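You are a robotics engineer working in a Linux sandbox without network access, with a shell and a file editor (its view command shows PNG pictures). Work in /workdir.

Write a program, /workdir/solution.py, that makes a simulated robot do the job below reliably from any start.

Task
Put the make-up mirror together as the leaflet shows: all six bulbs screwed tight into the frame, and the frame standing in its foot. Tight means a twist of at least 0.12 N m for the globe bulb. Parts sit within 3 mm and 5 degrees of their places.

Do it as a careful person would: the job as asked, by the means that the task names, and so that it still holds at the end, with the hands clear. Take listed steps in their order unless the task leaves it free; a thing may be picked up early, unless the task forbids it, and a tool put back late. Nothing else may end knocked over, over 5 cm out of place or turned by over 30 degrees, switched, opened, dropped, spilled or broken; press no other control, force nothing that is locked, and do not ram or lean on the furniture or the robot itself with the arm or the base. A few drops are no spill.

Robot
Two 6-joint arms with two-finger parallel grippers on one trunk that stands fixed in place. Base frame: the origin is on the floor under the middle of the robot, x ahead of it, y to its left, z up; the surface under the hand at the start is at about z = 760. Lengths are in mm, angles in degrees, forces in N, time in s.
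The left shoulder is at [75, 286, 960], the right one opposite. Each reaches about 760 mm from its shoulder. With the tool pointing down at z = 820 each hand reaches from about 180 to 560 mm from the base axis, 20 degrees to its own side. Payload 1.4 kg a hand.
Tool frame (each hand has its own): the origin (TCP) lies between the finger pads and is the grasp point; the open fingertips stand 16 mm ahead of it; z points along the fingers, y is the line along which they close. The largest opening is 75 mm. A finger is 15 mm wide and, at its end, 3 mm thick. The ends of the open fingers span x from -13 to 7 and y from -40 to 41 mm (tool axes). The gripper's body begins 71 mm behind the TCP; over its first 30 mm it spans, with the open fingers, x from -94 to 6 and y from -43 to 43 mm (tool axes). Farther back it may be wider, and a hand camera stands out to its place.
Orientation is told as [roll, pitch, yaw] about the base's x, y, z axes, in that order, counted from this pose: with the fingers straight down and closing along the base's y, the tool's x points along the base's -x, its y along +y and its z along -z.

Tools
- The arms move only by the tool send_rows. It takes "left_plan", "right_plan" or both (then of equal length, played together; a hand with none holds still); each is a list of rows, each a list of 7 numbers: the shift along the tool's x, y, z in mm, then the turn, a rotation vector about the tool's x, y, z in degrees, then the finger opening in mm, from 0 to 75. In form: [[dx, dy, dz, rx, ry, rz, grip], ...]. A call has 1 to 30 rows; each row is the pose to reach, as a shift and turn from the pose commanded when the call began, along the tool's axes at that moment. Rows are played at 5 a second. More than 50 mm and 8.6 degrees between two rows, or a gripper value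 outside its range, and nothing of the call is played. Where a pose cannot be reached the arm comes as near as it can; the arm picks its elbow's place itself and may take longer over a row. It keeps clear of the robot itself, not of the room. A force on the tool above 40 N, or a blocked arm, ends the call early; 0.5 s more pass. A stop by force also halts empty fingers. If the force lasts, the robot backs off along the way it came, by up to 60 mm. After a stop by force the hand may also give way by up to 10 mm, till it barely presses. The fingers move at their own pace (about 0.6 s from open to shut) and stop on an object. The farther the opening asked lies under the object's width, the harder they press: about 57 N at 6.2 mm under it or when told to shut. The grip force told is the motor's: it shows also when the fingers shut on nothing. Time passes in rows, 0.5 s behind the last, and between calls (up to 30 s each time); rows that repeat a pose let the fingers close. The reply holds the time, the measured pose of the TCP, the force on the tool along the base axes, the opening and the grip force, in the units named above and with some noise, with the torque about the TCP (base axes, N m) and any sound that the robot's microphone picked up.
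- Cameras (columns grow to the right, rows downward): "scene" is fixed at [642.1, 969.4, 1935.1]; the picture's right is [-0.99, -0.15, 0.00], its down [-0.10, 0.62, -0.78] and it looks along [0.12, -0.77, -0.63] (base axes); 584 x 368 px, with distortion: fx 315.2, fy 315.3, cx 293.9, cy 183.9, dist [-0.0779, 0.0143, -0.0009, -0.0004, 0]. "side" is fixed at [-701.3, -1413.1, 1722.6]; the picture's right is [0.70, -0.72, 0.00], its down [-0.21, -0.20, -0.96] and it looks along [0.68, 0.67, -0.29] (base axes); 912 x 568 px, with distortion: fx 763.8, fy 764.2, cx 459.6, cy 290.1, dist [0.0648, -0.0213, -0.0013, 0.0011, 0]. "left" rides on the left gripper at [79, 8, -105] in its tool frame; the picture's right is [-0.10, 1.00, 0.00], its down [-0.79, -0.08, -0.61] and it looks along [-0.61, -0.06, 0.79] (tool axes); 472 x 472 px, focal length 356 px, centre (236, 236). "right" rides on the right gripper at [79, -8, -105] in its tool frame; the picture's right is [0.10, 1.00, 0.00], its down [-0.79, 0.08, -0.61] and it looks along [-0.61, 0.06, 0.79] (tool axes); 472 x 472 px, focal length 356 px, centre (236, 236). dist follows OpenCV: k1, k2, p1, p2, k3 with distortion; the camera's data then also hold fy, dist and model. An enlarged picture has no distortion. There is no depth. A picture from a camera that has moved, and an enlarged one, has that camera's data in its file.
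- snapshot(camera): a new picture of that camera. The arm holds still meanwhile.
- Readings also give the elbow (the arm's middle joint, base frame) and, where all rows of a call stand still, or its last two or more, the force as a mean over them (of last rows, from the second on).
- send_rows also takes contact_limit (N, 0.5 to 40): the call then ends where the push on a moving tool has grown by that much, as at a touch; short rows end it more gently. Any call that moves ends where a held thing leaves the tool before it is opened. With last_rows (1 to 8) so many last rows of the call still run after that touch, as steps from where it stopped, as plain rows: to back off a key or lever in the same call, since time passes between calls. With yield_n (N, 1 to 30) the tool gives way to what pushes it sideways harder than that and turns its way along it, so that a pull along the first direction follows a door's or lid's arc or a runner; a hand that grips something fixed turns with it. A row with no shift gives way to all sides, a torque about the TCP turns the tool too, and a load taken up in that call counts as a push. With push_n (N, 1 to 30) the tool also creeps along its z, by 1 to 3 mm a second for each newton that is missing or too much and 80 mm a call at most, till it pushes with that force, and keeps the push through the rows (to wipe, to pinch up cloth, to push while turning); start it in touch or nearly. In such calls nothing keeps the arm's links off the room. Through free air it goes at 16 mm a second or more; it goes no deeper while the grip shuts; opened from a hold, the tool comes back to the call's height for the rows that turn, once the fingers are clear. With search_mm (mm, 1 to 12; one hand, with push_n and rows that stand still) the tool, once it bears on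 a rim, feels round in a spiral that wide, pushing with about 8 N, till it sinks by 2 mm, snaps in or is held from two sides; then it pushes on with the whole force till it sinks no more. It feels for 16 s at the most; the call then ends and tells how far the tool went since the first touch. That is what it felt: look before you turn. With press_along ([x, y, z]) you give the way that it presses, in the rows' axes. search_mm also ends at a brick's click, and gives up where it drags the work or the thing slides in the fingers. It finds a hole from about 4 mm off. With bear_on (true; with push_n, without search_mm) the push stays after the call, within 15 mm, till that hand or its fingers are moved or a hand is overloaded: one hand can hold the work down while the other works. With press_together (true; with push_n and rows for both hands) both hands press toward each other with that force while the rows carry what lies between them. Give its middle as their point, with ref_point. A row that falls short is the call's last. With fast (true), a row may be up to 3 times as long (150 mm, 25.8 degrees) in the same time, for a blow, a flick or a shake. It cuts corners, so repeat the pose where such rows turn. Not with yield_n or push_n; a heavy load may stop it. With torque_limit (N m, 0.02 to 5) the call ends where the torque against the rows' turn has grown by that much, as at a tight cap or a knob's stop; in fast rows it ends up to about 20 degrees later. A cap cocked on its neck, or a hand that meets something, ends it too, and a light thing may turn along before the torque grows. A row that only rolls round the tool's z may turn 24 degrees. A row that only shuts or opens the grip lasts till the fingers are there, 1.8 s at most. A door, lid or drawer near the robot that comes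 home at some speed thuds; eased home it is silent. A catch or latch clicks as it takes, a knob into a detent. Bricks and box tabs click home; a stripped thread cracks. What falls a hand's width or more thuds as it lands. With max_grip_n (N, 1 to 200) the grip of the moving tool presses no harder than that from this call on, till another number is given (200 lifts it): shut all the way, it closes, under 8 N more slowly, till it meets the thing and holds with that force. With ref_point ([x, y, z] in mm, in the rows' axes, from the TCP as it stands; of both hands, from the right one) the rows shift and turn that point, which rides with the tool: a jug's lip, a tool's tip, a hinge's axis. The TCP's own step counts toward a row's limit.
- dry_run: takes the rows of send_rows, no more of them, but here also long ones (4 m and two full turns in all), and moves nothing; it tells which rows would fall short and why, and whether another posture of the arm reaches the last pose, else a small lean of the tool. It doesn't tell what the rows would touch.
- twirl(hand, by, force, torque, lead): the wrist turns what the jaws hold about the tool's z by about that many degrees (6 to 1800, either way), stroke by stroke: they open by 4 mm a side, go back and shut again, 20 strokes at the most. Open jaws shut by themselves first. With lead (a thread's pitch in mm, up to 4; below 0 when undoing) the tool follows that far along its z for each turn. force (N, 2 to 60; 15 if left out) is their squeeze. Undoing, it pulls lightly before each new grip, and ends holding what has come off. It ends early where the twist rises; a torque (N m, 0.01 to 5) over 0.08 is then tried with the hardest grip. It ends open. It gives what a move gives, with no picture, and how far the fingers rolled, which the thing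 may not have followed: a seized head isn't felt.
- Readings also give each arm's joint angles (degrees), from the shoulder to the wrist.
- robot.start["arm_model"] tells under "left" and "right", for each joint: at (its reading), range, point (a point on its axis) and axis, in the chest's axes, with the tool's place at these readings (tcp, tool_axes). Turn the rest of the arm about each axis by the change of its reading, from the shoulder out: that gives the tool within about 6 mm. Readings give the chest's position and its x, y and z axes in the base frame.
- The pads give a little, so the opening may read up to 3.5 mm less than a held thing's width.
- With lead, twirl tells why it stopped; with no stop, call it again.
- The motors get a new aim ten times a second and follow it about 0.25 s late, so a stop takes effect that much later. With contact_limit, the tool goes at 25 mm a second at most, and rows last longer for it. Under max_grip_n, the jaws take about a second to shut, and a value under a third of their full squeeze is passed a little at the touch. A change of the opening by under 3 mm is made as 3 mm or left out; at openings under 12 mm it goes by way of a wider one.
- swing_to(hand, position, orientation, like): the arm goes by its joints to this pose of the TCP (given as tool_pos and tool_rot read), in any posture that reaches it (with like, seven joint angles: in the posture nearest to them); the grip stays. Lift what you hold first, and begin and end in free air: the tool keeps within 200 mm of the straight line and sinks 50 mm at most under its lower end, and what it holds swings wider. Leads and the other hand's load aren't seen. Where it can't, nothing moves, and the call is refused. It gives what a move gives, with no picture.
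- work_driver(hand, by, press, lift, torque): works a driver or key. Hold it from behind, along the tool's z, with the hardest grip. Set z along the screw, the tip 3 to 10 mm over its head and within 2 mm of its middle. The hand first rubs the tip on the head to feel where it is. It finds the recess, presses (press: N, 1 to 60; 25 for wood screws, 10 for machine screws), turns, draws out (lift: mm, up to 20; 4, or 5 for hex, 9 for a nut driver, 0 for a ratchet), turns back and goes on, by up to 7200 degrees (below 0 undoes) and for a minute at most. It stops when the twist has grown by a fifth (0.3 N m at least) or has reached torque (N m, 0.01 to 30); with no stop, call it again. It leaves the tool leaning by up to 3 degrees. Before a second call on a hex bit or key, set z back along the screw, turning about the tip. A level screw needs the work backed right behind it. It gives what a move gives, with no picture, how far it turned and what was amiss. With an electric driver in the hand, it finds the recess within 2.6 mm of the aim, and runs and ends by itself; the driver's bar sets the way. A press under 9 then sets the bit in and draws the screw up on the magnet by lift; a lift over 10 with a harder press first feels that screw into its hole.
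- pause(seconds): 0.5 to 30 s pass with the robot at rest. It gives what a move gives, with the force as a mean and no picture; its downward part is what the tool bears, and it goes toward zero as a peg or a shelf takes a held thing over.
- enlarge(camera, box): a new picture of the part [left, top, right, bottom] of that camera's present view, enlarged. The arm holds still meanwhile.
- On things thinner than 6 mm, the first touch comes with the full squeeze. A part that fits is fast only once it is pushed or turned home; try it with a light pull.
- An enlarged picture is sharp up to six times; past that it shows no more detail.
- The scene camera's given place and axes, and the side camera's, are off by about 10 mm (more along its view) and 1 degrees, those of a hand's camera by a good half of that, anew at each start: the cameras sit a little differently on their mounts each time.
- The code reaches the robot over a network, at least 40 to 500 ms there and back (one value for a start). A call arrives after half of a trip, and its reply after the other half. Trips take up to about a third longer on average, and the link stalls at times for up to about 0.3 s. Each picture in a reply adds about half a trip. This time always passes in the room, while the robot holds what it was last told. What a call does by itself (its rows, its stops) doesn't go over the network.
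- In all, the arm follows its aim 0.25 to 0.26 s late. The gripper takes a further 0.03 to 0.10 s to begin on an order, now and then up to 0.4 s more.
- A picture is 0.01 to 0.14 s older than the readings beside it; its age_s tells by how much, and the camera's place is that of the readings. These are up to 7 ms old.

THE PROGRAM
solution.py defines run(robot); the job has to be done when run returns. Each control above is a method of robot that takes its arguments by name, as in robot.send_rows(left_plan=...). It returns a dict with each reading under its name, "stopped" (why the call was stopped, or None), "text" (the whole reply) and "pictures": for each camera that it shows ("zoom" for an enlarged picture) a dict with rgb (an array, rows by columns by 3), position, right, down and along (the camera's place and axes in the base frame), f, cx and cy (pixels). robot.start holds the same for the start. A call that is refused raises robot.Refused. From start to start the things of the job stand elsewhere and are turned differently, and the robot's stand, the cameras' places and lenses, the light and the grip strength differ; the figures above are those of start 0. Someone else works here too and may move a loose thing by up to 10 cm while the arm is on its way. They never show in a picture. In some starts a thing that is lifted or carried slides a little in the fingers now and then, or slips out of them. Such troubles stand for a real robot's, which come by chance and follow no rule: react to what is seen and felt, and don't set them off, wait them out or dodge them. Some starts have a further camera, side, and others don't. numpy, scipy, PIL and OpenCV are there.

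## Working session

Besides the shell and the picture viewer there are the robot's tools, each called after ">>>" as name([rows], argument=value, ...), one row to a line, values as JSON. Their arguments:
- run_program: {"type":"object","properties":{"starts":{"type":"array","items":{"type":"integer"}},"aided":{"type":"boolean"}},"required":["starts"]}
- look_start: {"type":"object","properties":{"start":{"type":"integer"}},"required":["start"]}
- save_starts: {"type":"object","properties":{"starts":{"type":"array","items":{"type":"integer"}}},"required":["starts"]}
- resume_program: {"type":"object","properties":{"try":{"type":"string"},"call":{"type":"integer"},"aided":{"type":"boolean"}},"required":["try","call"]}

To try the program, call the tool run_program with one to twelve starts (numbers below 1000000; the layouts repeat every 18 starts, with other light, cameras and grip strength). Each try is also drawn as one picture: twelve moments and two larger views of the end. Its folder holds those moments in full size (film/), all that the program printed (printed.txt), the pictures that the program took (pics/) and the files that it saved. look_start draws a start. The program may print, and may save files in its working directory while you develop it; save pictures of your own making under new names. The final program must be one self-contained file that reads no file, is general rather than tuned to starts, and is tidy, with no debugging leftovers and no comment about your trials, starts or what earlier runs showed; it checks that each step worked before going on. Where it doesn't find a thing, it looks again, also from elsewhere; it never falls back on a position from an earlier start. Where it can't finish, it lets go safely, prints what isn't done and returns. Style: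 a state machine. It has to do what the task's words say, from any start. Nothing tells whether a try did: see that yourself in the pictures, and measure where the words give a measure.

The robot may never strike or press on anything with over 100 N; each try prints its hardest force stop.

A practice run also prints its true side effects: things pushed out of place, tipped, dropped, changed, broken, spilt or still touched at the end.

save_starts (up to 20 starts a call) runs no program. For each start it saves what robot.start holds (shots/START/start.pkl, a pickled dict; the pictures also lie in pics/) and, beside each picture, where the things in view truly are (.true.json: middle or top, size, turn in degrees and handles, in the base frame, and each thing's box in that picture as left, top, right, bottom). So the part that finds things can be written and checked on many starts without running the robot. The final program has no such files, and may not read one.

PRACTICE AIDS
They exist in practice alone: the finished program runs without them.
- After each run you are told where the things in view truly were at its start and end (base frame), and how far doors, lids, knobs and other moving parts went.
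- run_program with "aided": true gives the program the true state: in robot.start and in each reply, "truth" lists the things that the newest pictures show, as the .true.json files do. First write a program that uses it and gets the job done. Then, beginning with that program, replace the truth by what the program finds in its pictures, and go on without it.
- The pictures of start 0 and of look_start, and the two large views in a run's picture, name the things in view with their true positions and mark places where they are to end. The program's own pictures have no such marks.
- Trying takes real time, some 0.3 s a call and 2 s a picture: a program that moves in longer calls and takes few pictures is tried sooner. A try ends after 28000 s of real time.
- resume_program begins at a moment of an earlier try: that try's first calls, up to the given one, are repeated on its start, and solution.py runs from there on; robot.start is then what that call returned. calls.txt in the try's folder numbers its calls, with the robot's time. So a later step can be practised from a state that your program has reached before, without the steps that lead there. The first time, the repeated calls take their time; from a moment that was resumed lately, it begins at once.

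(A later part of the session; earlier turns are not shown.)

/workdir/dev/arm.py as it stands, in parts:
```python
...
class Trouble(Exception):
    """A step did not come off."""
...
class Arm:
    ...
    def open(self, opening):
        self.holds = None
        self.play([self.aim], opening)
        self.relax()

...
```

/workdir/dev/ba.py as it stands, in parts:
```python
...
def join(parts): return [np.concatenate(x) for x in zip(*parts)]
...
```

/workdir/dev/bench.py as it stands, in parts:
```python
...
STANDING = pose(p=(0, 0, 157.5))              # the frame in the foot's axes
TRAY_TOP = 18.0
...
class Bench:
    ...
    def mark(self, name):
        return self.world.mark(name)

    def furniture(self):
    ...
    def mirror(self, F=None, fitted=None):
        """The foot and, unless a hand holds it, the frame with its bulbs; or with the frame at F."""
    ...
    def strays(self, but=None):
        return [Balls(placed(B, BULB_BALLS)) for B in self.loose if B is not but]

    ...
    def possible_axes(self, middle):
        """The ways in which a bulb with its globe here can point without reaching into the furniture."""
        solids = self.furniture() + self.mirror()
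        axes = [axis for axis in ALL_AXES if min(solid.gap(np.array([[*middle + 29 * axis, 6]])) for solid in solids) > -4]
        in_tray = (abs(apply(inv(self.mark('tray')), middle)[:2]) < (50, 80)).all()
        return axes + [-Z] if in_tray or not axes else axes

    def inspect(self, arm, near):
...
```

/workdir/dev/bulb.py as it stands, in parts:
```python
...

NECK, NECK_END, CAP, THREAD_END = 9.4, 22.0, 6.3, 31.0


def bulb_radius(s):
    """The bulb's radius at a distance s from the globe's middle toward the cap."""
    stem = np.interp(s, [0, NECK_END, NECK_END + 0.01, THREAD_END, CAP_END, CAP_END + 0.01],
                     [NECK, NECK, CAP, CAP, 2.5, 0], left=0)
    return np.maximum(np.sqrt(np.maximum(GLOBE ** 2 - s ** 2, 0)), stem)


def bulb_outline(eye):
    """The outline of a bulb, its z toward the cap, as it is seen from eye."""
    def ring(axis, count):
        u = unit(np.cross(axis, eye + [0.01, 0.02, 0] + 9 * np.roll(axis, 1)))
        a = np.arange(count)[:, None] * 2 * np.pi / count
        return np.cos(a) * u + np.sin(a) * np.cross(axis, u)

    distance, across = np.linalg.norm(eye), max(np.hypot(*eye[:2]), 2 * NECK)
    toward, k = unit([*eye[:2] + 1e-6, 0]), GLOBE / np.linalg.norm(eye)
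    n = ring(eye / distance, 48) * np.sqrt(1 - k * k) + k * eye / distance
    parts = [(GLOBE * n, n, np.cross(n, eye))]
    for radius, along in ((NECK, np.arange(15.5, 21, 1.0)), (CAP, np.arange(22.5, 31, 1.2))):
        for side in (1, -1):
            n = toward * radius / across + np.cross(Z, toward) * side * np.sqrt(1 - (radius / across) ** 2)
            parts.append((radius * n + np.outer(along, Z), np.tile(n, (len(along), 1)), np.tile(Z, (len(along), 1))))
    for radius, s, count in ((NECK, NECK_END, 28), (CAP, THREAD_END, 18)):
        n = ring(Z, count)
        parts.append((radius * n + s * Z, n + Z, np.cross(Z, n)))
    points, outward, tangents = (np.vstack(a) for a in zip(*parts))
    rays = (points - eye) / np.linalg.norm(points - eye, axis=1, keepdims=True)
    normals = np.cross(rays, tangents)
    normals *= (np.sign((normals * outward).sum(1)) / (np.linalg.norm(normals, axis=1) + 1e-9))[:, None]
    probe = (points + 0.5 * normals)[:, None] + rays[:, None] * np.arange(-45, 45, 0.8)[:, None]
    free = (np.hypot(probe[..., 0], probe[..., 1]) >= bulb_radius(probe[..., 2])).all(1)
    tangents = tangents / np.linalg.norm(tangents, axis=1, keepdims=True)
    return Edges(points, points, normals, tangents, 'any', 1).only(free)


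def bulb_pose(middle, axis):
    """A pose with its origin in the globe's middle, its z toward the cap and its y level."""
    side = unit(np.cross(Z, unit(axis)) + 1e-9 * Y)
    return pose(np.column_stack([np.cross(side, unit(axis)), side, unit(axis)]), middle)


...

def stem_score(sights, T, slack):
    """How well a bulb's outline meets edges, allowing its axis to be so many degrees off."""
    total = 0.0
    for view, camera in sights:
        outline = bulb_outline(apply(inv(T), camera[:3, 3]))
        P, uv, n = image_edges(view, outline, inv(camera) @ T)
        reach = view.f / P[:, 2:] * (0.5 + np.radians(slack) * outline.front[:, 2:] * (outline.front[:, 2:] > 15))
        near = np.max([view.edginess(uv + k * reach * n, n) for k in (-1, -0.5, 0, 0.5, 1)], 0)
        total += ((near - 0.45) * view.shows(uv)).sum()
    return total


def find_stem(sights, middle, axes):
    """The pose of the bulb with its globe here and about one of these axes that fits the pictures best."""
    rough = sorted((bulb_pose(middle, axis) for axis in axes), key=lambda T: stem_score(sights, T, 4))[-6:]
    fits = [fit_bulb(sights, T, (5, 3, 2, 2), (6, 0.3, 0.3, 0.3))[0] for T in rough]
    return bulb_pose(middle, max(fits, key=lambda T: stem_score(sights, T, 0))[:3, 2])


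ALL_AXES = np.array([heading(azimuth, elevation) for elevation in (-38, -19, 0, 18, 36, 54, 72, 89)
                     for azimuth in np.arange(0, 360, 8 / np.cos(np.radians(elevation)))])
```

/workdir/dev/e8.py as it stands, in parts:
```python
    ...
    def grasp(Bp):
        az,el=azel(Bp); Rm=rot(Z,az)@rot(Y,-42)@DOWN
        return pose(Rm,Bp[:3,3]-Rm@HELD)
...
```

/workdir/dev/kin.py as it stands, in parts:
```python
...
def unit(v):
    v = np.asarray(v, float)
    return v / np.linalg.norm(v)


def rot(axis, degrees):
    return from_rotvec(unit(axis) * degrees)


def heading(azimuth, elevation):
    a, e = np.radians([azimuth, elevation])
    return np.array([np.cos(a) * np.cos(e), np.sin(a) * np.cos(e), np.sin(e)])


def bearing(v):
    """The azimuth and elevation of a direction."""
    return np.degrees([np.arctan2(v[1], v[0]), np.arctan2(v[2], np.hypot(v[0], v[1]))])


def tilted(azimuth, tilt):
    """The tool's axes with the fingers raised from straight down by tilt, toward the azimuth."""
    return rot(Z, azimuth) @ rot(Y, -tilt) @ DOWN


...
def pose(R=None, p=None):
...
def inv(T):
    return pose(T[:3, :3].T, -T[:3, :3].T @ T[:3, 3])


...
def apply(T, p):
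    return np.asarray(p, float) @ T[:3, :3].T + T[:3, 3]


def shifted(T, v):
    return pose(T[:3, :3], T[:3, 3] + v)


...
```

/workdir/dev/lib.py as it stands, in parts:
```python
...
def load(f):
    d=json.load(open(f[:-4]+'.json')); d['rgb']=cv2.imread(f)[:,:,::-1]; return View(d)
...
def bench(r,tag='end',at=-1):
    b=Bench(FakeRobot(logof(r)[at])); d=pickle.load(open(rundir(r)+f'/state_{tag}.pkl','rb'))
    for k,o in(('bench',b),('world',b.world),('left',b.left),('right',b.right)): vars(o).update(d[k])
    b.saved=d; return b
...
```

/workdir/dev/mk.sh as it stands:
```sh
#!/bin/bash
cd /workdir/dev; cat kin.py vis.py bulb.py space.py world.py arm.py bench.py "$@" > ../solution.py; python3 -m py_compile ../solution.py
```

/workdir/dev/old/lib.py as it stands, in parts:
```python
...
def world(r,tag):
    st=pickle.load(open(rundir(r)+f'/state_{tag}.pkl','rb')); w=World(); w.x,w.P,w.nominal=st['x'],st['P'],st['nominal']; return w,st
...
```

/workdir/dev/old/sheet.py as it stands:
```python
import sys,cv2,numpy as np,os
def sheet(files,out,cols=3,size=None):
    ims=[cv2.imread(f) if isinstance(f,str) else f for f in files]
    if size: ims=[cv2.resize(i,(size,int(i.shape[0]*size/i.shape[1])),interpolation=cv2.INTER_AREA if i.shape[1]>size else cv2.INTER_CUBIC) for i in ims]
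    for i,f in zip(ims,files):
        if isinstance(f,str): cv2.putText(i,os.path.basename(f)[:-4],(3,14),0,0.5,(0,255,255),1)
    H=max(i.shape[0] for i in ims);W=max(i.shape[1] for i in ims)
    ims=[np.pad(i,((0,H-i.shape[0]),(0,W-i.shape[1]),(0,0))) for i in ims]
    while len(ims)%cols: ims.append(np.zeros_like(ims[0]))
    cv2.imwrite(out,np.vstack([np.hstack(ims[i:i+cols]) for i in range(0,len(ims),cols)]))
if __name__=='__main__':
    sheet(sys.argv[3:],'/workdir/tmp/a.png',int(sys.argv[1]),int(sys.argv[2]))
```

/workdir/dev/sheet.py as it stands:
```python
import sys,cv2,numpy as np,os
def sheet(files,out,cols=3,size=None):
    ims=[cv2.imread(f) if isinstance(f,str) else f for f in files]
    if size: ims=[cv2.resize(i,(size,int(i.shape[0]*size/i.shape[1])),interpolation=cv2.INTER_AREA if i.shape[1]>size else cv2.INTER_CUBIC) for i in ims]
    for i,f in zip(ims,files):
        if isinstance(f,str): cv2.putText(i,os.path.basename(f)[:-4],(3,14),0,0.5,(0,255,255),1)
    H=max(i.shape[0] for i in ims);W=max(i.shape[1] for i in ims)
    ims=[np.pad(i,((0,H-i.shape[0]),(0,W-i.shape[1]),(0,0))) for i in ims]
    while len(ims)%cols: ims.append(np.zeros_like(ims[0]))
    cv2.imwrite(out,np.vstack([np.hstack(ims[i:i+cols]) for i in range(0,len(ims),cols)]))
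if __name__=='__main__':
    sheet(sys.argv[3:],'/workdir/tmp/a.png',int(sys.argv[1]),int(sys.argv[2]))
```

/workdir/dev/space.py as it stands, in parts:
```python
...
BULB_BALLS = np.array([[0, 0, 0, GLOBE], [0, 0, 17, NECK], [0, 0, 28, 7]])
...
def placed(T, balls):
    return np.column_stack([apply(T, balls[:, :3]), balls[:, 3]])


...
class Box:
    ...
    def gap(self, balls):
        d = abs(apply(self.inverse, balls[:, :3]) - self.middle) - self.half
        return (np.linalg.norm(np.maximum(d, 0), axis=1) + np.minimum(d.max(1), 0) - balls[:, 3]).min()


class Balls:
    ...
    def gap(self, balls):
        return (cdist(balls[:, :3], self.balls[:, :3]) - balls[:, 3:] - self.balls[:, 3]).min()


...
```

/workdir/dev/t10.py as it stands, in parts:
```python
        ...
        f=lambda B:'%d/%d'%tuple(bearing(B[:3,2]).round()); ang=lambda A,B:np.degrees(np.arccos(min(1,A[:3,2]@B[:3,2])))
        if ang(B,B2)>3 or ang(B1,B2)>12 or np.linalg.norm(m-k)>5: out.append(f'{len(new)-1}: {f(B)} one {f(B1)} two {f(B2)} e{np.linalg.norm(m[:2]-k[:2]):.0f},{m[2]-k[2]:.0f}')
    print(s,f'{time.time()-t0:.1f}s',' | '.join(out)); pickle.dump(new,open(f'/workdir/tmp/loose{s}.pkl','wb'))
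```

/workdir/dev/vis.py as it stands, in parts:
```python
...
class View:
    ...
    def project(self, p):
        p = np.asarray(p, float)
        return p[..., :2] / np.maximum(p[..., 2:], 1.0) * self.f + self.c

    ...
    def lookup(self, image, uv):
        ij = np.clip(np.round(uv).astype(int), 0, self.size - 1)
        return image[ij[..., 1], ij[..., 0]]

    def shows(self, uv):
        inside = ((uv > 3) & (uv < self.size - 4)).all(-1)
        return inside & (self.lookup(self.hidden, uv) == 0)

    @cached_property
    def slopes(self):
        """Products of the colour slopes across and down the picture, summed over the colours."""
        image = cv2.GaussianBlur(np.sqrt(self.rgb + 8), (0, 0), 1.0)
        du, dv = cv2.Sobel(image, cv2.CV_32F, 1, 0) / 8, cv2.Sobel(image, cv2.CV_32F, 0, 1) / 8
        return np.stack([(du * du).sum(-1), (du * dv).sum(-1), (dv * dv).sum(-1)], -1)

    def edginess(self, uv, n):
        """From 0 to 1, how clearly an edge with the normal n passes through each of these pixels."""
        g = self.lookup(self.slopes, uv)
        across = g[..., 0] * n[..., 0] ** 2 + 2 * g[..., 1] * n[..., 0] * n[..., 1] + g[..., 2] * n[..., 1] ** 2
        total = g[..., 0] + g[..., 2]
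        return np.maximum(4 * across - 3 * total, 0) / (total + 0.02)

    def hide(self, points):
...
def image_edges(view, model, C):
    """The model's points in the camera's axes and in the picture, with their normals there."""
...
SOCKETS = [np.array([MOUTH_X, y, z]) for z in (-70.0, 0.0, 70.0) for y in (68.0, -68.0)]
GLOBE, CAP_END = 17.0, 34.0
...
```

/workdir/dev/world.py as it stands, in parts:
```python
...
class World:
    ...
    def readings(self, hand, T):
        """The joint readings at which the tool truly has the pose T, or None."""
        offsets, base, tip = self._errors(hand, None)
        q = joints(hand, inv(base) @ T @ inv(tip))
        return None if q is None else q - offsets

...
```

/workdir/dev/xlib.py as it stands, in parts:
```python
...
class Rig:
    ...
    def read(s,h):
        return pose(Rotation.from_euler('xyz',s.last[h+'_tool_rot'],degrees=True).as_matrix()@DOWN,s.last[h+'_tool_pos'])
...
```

```bash
cd /workdir/dev; python3 - <<'P'
s=open('bulb.py').read()
s=s.replace('''def bulb_outline(eye):''','''def past_bulb(points, rays, along):
    """Which of the rays, followed so far from these points, stay outside a bulb."""
    probe = points[:, None] + rays[:, None] * along[:, None]
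    return (np.hypot(probe[..., 0], probe[..., 1]) >= bulb_radius(probe[..., 2])).all(1)


def bulb_outline(eye):''')
s=s.replace('''    probe = (points + 0.5 * normals)[:, None] + rays[:, None] * np.arange(-45, 45, 0.8)[:, None]
    free = (np.hypot(probe[..., 0], probe[..., 1]) >= bulb_radius(probe[..., 2])).all(1)
''','''    free = past_bulb(points + 0.5 * normals, rays, np.arange(-45, 45, 0.8))
''')
s=s.replace('''NECK, NECK_END, CAP, THREAD_END = 9.4, 22.0, 6.3, 31.0
''','''NECK, NECK_END, CAP, THREAD_END = 9.4, 22.0, 6.3, 31.0
THREAD = np.array([r * heading(a, 0) + s * Z for r, s in ((6.4, 24), (6.4, 27), (6.4, 30), (3, 34)) for a in range(0, 360, 45)])
''')
a=s.index('def stem_score('); b=s.index('def find_stem(')
s=s[:a]+'''def stem_score(sights, T, slack):
    """How well a bulb's outline meets edges, allowing its axis to be so many degrees off, and its
    thread a place of much detail."""
    total = 0.0
    for view, camera in sights:
        C, eye = inv(camera) @ T, apply(inv(T), camera[:3, 3])
        outline = bulb_outline(eye)
        P, uv, n = image_edges(view, outline, C)
        reach = view.f / P[:, 2:] * (0.5 + np.radians(slack) * outline.front[:, 2:] * (outline.front[:, 2:] > 15))
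        near = np.max([view.edginess(uv + k * reach * n, n) for k in (-1, -0.5, 0, 0.5, 1)], 0)
        total += ((near - 0.4) * view.shows(uv)).sum()
        uv = view.project(apply(C, THREAD[past_bulb(THREAD, unit(eye)[None], np.arange(1.5, 40))]))
        total += ((view.lookup(view.detail, uv) - 0.5) * view.shows(uv)).sum()
    return total


'''+s[b:]
open('bulb.py','w').write(s)
s=open('vis.py').read()
s=s.replace('''    def edginess(''','''    @cached_property
    def detail(self):
        """From 0 to 1, how much the picture changes round each pixel."""
        energy = self.slopes[..., 0] + self.slopes[..., 2]
        return cv2.GaussianBlur(energy / (energy + 0.1), (0, 0), 1.0)

    def edginess(''')
open('vis.py','w').write(s)
P
sed -i 's/ang(B1,B2)>12/ang(B1,B2)>25/' t10.py; python3 t10.py
```

```text
0 10.2s 3: 18/-43 one 131/2 two 124/-19 e4,-1
1 10.7s 2: 162/-20 one 159/-1 two 163/-25 e1,-1
2 10.3s 
3 8.4s 0: 171/-21 one 171/-19 two 172/-26 e4,-2
4 8.6s 
5 8.5s 5: -130/2 one -117/-24 two -129/1 e2,-0
6 8.0s 
7 9.8s 
8 10.8s 1: -174/-21 one -172/-36 two -172/-37 e2,1
9 11.2s 0: 142/-20 one 142/-17 two 142/-19 e5,1
10 8.8s 4: -83/-19 one -88/-13 two -88/-15 e4,2
11 9.2s 2: -136/-19 one -135/-21 two -136/-19 e6,2
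12 11.5s 
13 7.8s 3: 97/-68 one 155/3 two 154/-1 e2,1
14 9.0s 4: -90/-69 one -13/54 two -13/55 e1,-2
15 9.3s 1: -14/-45 one -16/-45 two -15/-45 e6,3 | 3: 142/-2 one 143/3 two 141/-4 e1,-0
16 9.2s 
17 10.8s 1: -58/-67 one 136/57 two -52/-13 e2,-2
```

```bash
cd /workdir/dev; python3 - <<'P'
s=open('bench.py').read()
s=s.replace('''        in_tray = (abs(apply(inv(self.mark('tray')), middle)[:2]) < (50, 80)).all()
        return axes + [-Z] if in_tray or not axes else axes
''','''        if (abs(apply(inv(self.mark('tray')), middle)[:2]) < (50, 80)).all():
            return [axis for axis in axes if axis[2] > -0.4] + [-Z]
        return axes or ALL_AXES
''')
open('bench.py','w').write(s)
P
cat > plan.py <<'P'


# ---------------------------------------------------------------- choosing grasps

HELD = np.array([-3.0, 0.0, 7.0])     # where a globe sits between the fingers
SLANT = 28.0                          # degrees between the fingers and the axis of a bulb that is screwed
BULB_OPENING = 46.0
APPROACH = pose(p=(0, 0, -55))
HOLES = [(x, y, TRAY_TOP + 15.7) for x in (35, -35) for y in (-65, 0, 65)]   # globes that rest on the tray's holes
HANDOVER = [(x, y, GLOBE) for x in (-85, -35) for y in (85, 30, -25)]
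UNREADY = 50.0


def slanted(slant=SLANT):
    """The pose, in the tool's axes, of a bulb that is held for screwing."""
    return pose(rot(Y, -slant), HELD)


def grasp_room(arm, T, solids):
    """The least gap on the way into the grasp T and up out of it."""
    room = arm.room(T, solids, BULB_OPENING) if T[2, 2] < -0.4 else -99.0
    for way, spare in ((T @ pose(p=-15 * Z), 0), (T @ APPROACH, 6), (shifted(T, 50 * Z), 6)):
        if room > -9:
            room = min(room, arm.room(way, solids, BULB_OPENING) - spare)
    return room


def screwing_grasp(arm, B, solids):
    """A tool pose that takes the bulb as it has to be held for screwing, or None."""
    for slant, spin in product((SLANT, 32, 24, 36), (0, -20, 20, -45, 45, -90, 90, -135, 135, 180)):
        T = B @ pose(rot(Z, spin)) @ inv(slanted(slant))
        if grasp_room(arm, T, solids) > 0:
            return T
    return None


def any_grasps(arm, B, solids):
    """Pairs of a rating and a tool pose that takes the bulb by its globe, the best first."""
    grasps = []
    for yaw, tilt, lean, deep in product(range(-135, 136, 15), (-15, 0, 15, 30, 45), (0, -25, 25), (7, 11)):
        R = tilted(yaw, tilt) @ rot(X, lean)
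        skew = abs(R[:, 1] @ B[:3, 2])
        if skew < 0.55:
            T = pose(R, B[:3, 3] - R @ (-2, 0, deep))
            room = grasp_room(arm, T, solids)
            if room > -8:
                grasps.append((min(room, 4) - abs(tilt - 15) / 40 - abs(lean) / 20 - 3 * skew - (deep - 7) / 2, T))
    return sorted(grasps, key=lambda grasp: -grasp[0])


def setting_down(arm, held, B, solids):
    """The most upright tool pose that gives the held bulb the pose B and keeps clear, or None."""
    poses = sorted((B @ pose(rot(Z, spin)) @ inv(held) for spin in range(0, 360, 20)), key=lambda T: T[2, 2])
    return next((T for T in poses[:3] if grasp_room(arm, T, solids) > 0), None)


class Planner(Bench):
    """Chooses how the bulbs are laid out, and how the left hand turns them."""

    def finished(self):
        """The furniture, and the mirror as it will stand."""
        return self.furniture() + self.mirror(self.mark('foot') @ STANDING, range(len(SOCKETS)))

    def awkwardness(self, B, solids):
        """Under UNREADY where a bulb lies out of the way and can be taken for screwing."""
        azimuth, elevation = bearing(B[:3, 2])
        cost = abs(azimuth + 10) / 15 + abs(elevation + 16) / 10 + np.linalg.norm(B[:3, 3] - self.mark('tray')[:3, 3]) / 40
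        aside = abs(apply(inv(self.mark('foot')), B[:3, 3])[1]) > 155
        return cost if aside and screwing_grasp(self.left, B, solids) is not None else cost + UNREADY

    def resting_places(self, but=None):
        """Pairs of an awkwardness and a free pose for a bulb, the least awkward first."""
        others, places = self.strays(but), []
        solids, near = self.finished() + others, self.mirror() + others
        middles = [*apply(self.mark('tray'), HOLES), *apply(self.board, HANDOVER)]
        for middle, azimuth, elevation in product(middles, range(-100, 81, 15), (-16, 18)):
            B = bulb_pose(middle, heading(azimuth, elevation))
            if all(solid.gap(placed(B, BULB_BALLS)) > 9 for solid in near):
                places.append((self.awkwardness(B, solids), B))
        return sorted(places, key=lambda place: place[0])

    def best_move(self, arm, B, limit):
        """A rating, a grasp and a place for moving a bulb to where it is less awkward than limit; or None."""
        solids = self.furniture() + self.mirror() + self.strays(B)
        grasps = any_grasps(arm, B, solids)
        places = [place for place in self.resting_places(B) if place[0] < limit - 1] if grasps else []
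        moves = []
        for rating, T in grasps[:40]:
            if moves and rating < max(move[0] for move in moves):
                break
            for cost, place in places:
                if setting_down(arm, inv(T) @ B, place, solids) is not None:
                    moves.append((rating - 0.3 * min(cost, 12), T, place))
                    break
        return max(moves, key=lambda move: move[0], default=None)

    def in_socket(self, socket, out, roll, held):
        """The tool's pose with the held bulb on a socket's axis, its globe so far out of the mouth."""
        axis = bulb_pose(held[:3, 3], held[:3, 2])
        across = unit(Y - axis[:3, 2] * axis[1, 2])
        squared = pose(np.column_stack([np.cross(across, axis[:3, 2]), across, axis[:3, 2]]), held[:3, 3])
        return self.mark('frame') @ pose(rot(X, roll) @ rot(Y, 90), SOCKETS[socket] - out * X) @ inv(squared)

    def stroke_range(self, socket, held):
        """The rolls about a socket's axis between which the left hand turns a bulb."""
        solids = self.furniture() + self.mirror(fitted=self.fitted - {socket}) + self.strays()

        def free(roll):
            for out in (18, 45):
                T = self.in_socket(socket, out, roll, held)
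                q = self.world.readings('left', T)
                if self.left.room(T, solids, 54) < 2 or q[4] > 156 or q[2] < 36:
                    return False
            return True

        rolls = {roll for roll in range(-110, 61, 5) if free(roll)}
        for span in range(85, 29, -5):
            starts = [roll for roll in rolls if rolls >= set(range(roll, roll + span + 1, 5))]
            if starts:
                start = min(starts, key=lambda roll: abs(roll + 70))
                return start, start + span
        raise Trouble('the left hand has no room to turn the bulb')
P
echo > job.py
cat > t11.py <<'P'
from lib import *
def planner(s):
    r=f'{25 if s<6 else 26}_{s}'; b0=bench(r); b=Planner.__new__(Planner); vars(b).update(vars(b0)); b.loose=pickle.load(open(f'/workdir/tmp/loose{s}.pkl','rb'))
    for a in(b.left,b.right): a.holds=None
    return b
if __name__=='__main__':
  for s in eval(sys.argv[1]):
    b=planner(s); out=[]; t0=time.time(); f=lambda B:'(%d,%d %d/%d)'%(*apply(inv(b.board),B[:3,3])[:2].round(),*bearing(B[:3,2]).round())
    for it in range(12):
        fin=b.finished(); todo=[(b.awkwardness(B,fin),B) for B in b.loose]; todo=[t for t in todo if t[0]>=UNREADY]
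        if not todo: break
        done=False
        for c,B in sorted(todo,key=lambda t:-min(x.gap(placed(t[1],BULB_BALLS)[:1]+[0,0,12,0]) for x in b.furniture()[-1:]+b.mirror()+b.strays(t[1]))):
            for arm in(b.left,b.right):
                m=b.best_move(arm,B,c)
                if m: break
            if m:
                room=grasp_room(arm,m[1],b.furniture()+b.mirror()+b.strays(B)); G=inv(m[1])@B
                out.append(f'{arm.hand[0]}{f(B)}>{f(m[2])} r{room:.0f} s{m[0]:.0f}'); b.loose=[m[2] if x is B else x for x in b.loose]; done=True; break
            out.append('skip'+f(B))
        if not done: out.append('STUCK'); break
    print(s,f'{time.time()-t0:.0f}s',' '.join(out),flush=True)
P
timeout 550 python3 t11.py 'range(0,9)' > /workdir/tmp/o1 & timeout 550 python3 t11.py 'range(9,18)' > /workdir/tmp/o2; wait; cat /workdir/tmp/o1 /workdir/tmp/o2
```

```text
0 6s l(-99,363 -52/1)>(-35,230 -10/-16) r4 s3 l(-25,18 -173/0)>(-35,165 35/-16) r4 s2 l(-90,15 177/1)>(35,230 50/-16) r4 s2 l(89,205 124/-19)>(-35,295 50/-16) r-1 s-5
1 9s l(-104,84 -118/-18)>(35,230 -10/-16) r5 s3 l(-89,-3 76/0)>(-35,295 -40/-16) r4 s2 l(102,154 163/-25)>(-35,230 -85/-16) r5 s-0 l(92,310 -168/18)>(-35,165 -100/-16) r5 s-1 l(-20,350 -153/-20)>(35,295 50/-16) r3 s-1 l(-4,-22 -168/0)>(35,165 -100/-16) r3 s-0
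2 8s l(-106,23 -129/-18)>(-35,230 -10/-16) r5 s3 l(-29,40 -147/1)>(-35,165 -10/-16) r3 s2 l(-108,146 135/0)>(-35,295 -70/-16) r3 s1 l(-63,103 22/0)>(35,295 -40/-16) r4 s2
3 10s l(-50,-57 -176/0)>(-35,295 -100/-16) r4 s1 l(-86,97 7/0)>(-35,230 -10/-16) r3 s3 l(-111,283 135/-1)>(-35,165 65/-16) r4 s1 l(-103,232 172/-26)>(35,230 50/-16) r3 s1
4 8s l(-113,25 -112/0)>(-35,230 -10/-16) r4 s3 l(-124,270 13/0)>(-35,165 -10/-16) r4 s3 l(-114,137 -13/1)>(-35,295 -10/-16) r3 s3 l(105,140 -89/-21)>(35,230 -10/-16) r-0 s-2 l(53,346 -34/-19)>(35,295 -10/-16) r1 s-3
5 10s l(-60,-7 -129/1)>(-35,230 -10/-16) r5 s0 l(-47,399 -118/-19)>(-35,165 -10/-16) r5 s3 l(-56,85 156/-1)>(-35,295 65/-16) r5 s1 l(-102,163 167/0)>(35,295 -85/-16) r4 s1 l(85,207 -96/-22)>(35,230 35/-16) r-7 s-10
6 11s l(-123,184 -176/-40)>(-35,165 35/-16) r5 s2 l(-41,-7 -132/0)>(-35,295 -40/-16) r4 s2 l(-73,369 84/0)>(35,230 -10/-16) r3 s3 l(-87,114 71/-18)>(-35,230 -10/-16) r5 s3 l(28,112 22/0)>(35,295 -10/-16) r-1 s-3 l(-85,272 117/0)>(35,165 20/-16) r-0 s-5
7 7s l(-98,71 -138/-19)>(35,230 -10/-16) r5 s3 l(-37,-26 30/1)>(-35,295 -10/-16) r4 s3 l(84,372 129/0)>(-35,230 -10/-16) r5 s3 l(-113,309 23/0)>(35,165 -10/-16) r4 s3 l(-37,374 28/0)>(-35,165 5/-16) r5 s3 l(-91,225 -102/-19)>(35,295 -40/-16) r4 s-1
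8 12s l(49,389 118/0)>(-35,230 -10/-16) r3 s3 l(-115,-18 -150/0)>(-35,165 35/-16) r5 s2 l(-125,277 -172/-37)>(35,230 50/-16) r5 s2 l(-61,38 85/0)>(-35,295 -10/-16) r5 s2 l(-60,109 30/-19)>(35,295 -10/-16) r4 s2 l(-89,212 -82/2)>(35,165 -10/-16) r-1 s-2
9 14s l(-95,4 -152/1)>(-35,230 50/-16) r5 s2 l(-72,87 81/1)>(-35,295 -40/-16) r4 s2 l(57,362 134/1)>(-35,165 50/-16) r3 s1 l(76,112 89/-19)>(35,295 -85/-16) r4 s1 l(-85,330 142/-19)>(35,230 -85/-16) r4 s2
10 12s l(-146,117 -88/-15)>(-35,230 5/-16) r2 s-2 l(-88,-73 155/-2)>(-35,295 -100/-16) r5 s-0 l(-39,383 149/-19)>(-35,165 50/-16) r4 s2 l(-35,295 -100/-16)>(-35,295 -55/-16) r4 s1 l(-82,316 -103/0)>(35,230 50/-16) r-0 s-6 l(57,344 9/-19)>(35,295 -10/-16) r-3 s-5
11 7s l(-61,41 43/-1)>(35,230 -10/-16) r4 s3 l(-126,330 -7/0)>(-35,230 -10/-16) r5 s3 l(-19,373 6/1)>(-35,295 -10/-16) r4 s3 l(87,379 -136/-19)>(35,295 -70/-16) r4 s2 l(-84,133 100/1)>(35,165 -10/-16) r-2 s-4
12 10s l(38,385 45/-2)>(-35,230 -10/-16) r3 s3 l(-29,17 -132/1)>(-35,295 -10/-16) r4 s3 l(-57,-47 -42/1)>(35,230 -10/-16) r5 s3 l(-59,102 -44/-19)>(35,295 -10/-16) r5 s3 l(-94,292 127/-20)>(-35,165 35/-16) r3 s1 l(12,113 73/19)>(35,165 50/18) r4 s0 l(35,165 50/18)>(35,165 -10/-16) r5 s1
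13 12s l(-113,62 -179/1)>(-35,295 -70/-16) r4 s2 l(-25,58 154/-1)>(-35,230 -85/-16) r4 s2 l(-12,-25 76/-18)>(35,295 65/-16) r-1 s-5 l(-38,351 42/-18)>(35,230 -10/-16) r3 s2 l(-84,177 -116/-18)>(-35,165 -55/-16) r-0 s-3 l(-82,269 -105/0)>(35,165 50/-16) r-1 s-9 l(35,165 50/-16)>(35,165 -10/-16) r2 s1
14 14s l(-119,-45 0/0)>(-35,230 -10/-16) r3 s3 l(-90,57 -13/55)>(35,230 -70/-16) r4 s-1 l(-114,130 26/-20)>(-35,165 -10/-16) r4 s3 l(-17,30 66/-19)>(35,295 -40/-16) r4 s1 l(-88,280 -170/0)>(-35,295 -55/-16) r4 s2
15 8s l(-94,100 146/-19)>(-35,230 50/-16) r4 s2 l(-91,-4 105/-16)>(-35,295 -85/-16) r4 s1 l(-23,-34 141/-4)>(35,295 80/-16) r6 s-2 l(-82,231 -100/0)>(35,230 50/-16) r-1 s-7
16 8s l(-61,-31 61/0)>(-35,165 50/-16) r5 s1 l(13,383 156/-19)>(35,230 50/-16) r4 s0 l(109,325 120/-21)>(-35,230 -10/-16) r5 s1 l(-43,108 109/18)>(35,295 -100/-16) r6 s1
17 9s l(-112,-44 65/-1)>(35,230 -10/-16) r6 s3 l(-91,38 -90/2)>(-35,230 -10/-16) r4 s3 l(-40,-36 95/0)>(-35,295 -70/-16) r5 s2 l(-33,20 91/0)>(-35,165 -10/-16) r5 s2 l(91,183 -52/-13)>(35,165 -10/-16) r-2 s-4
```

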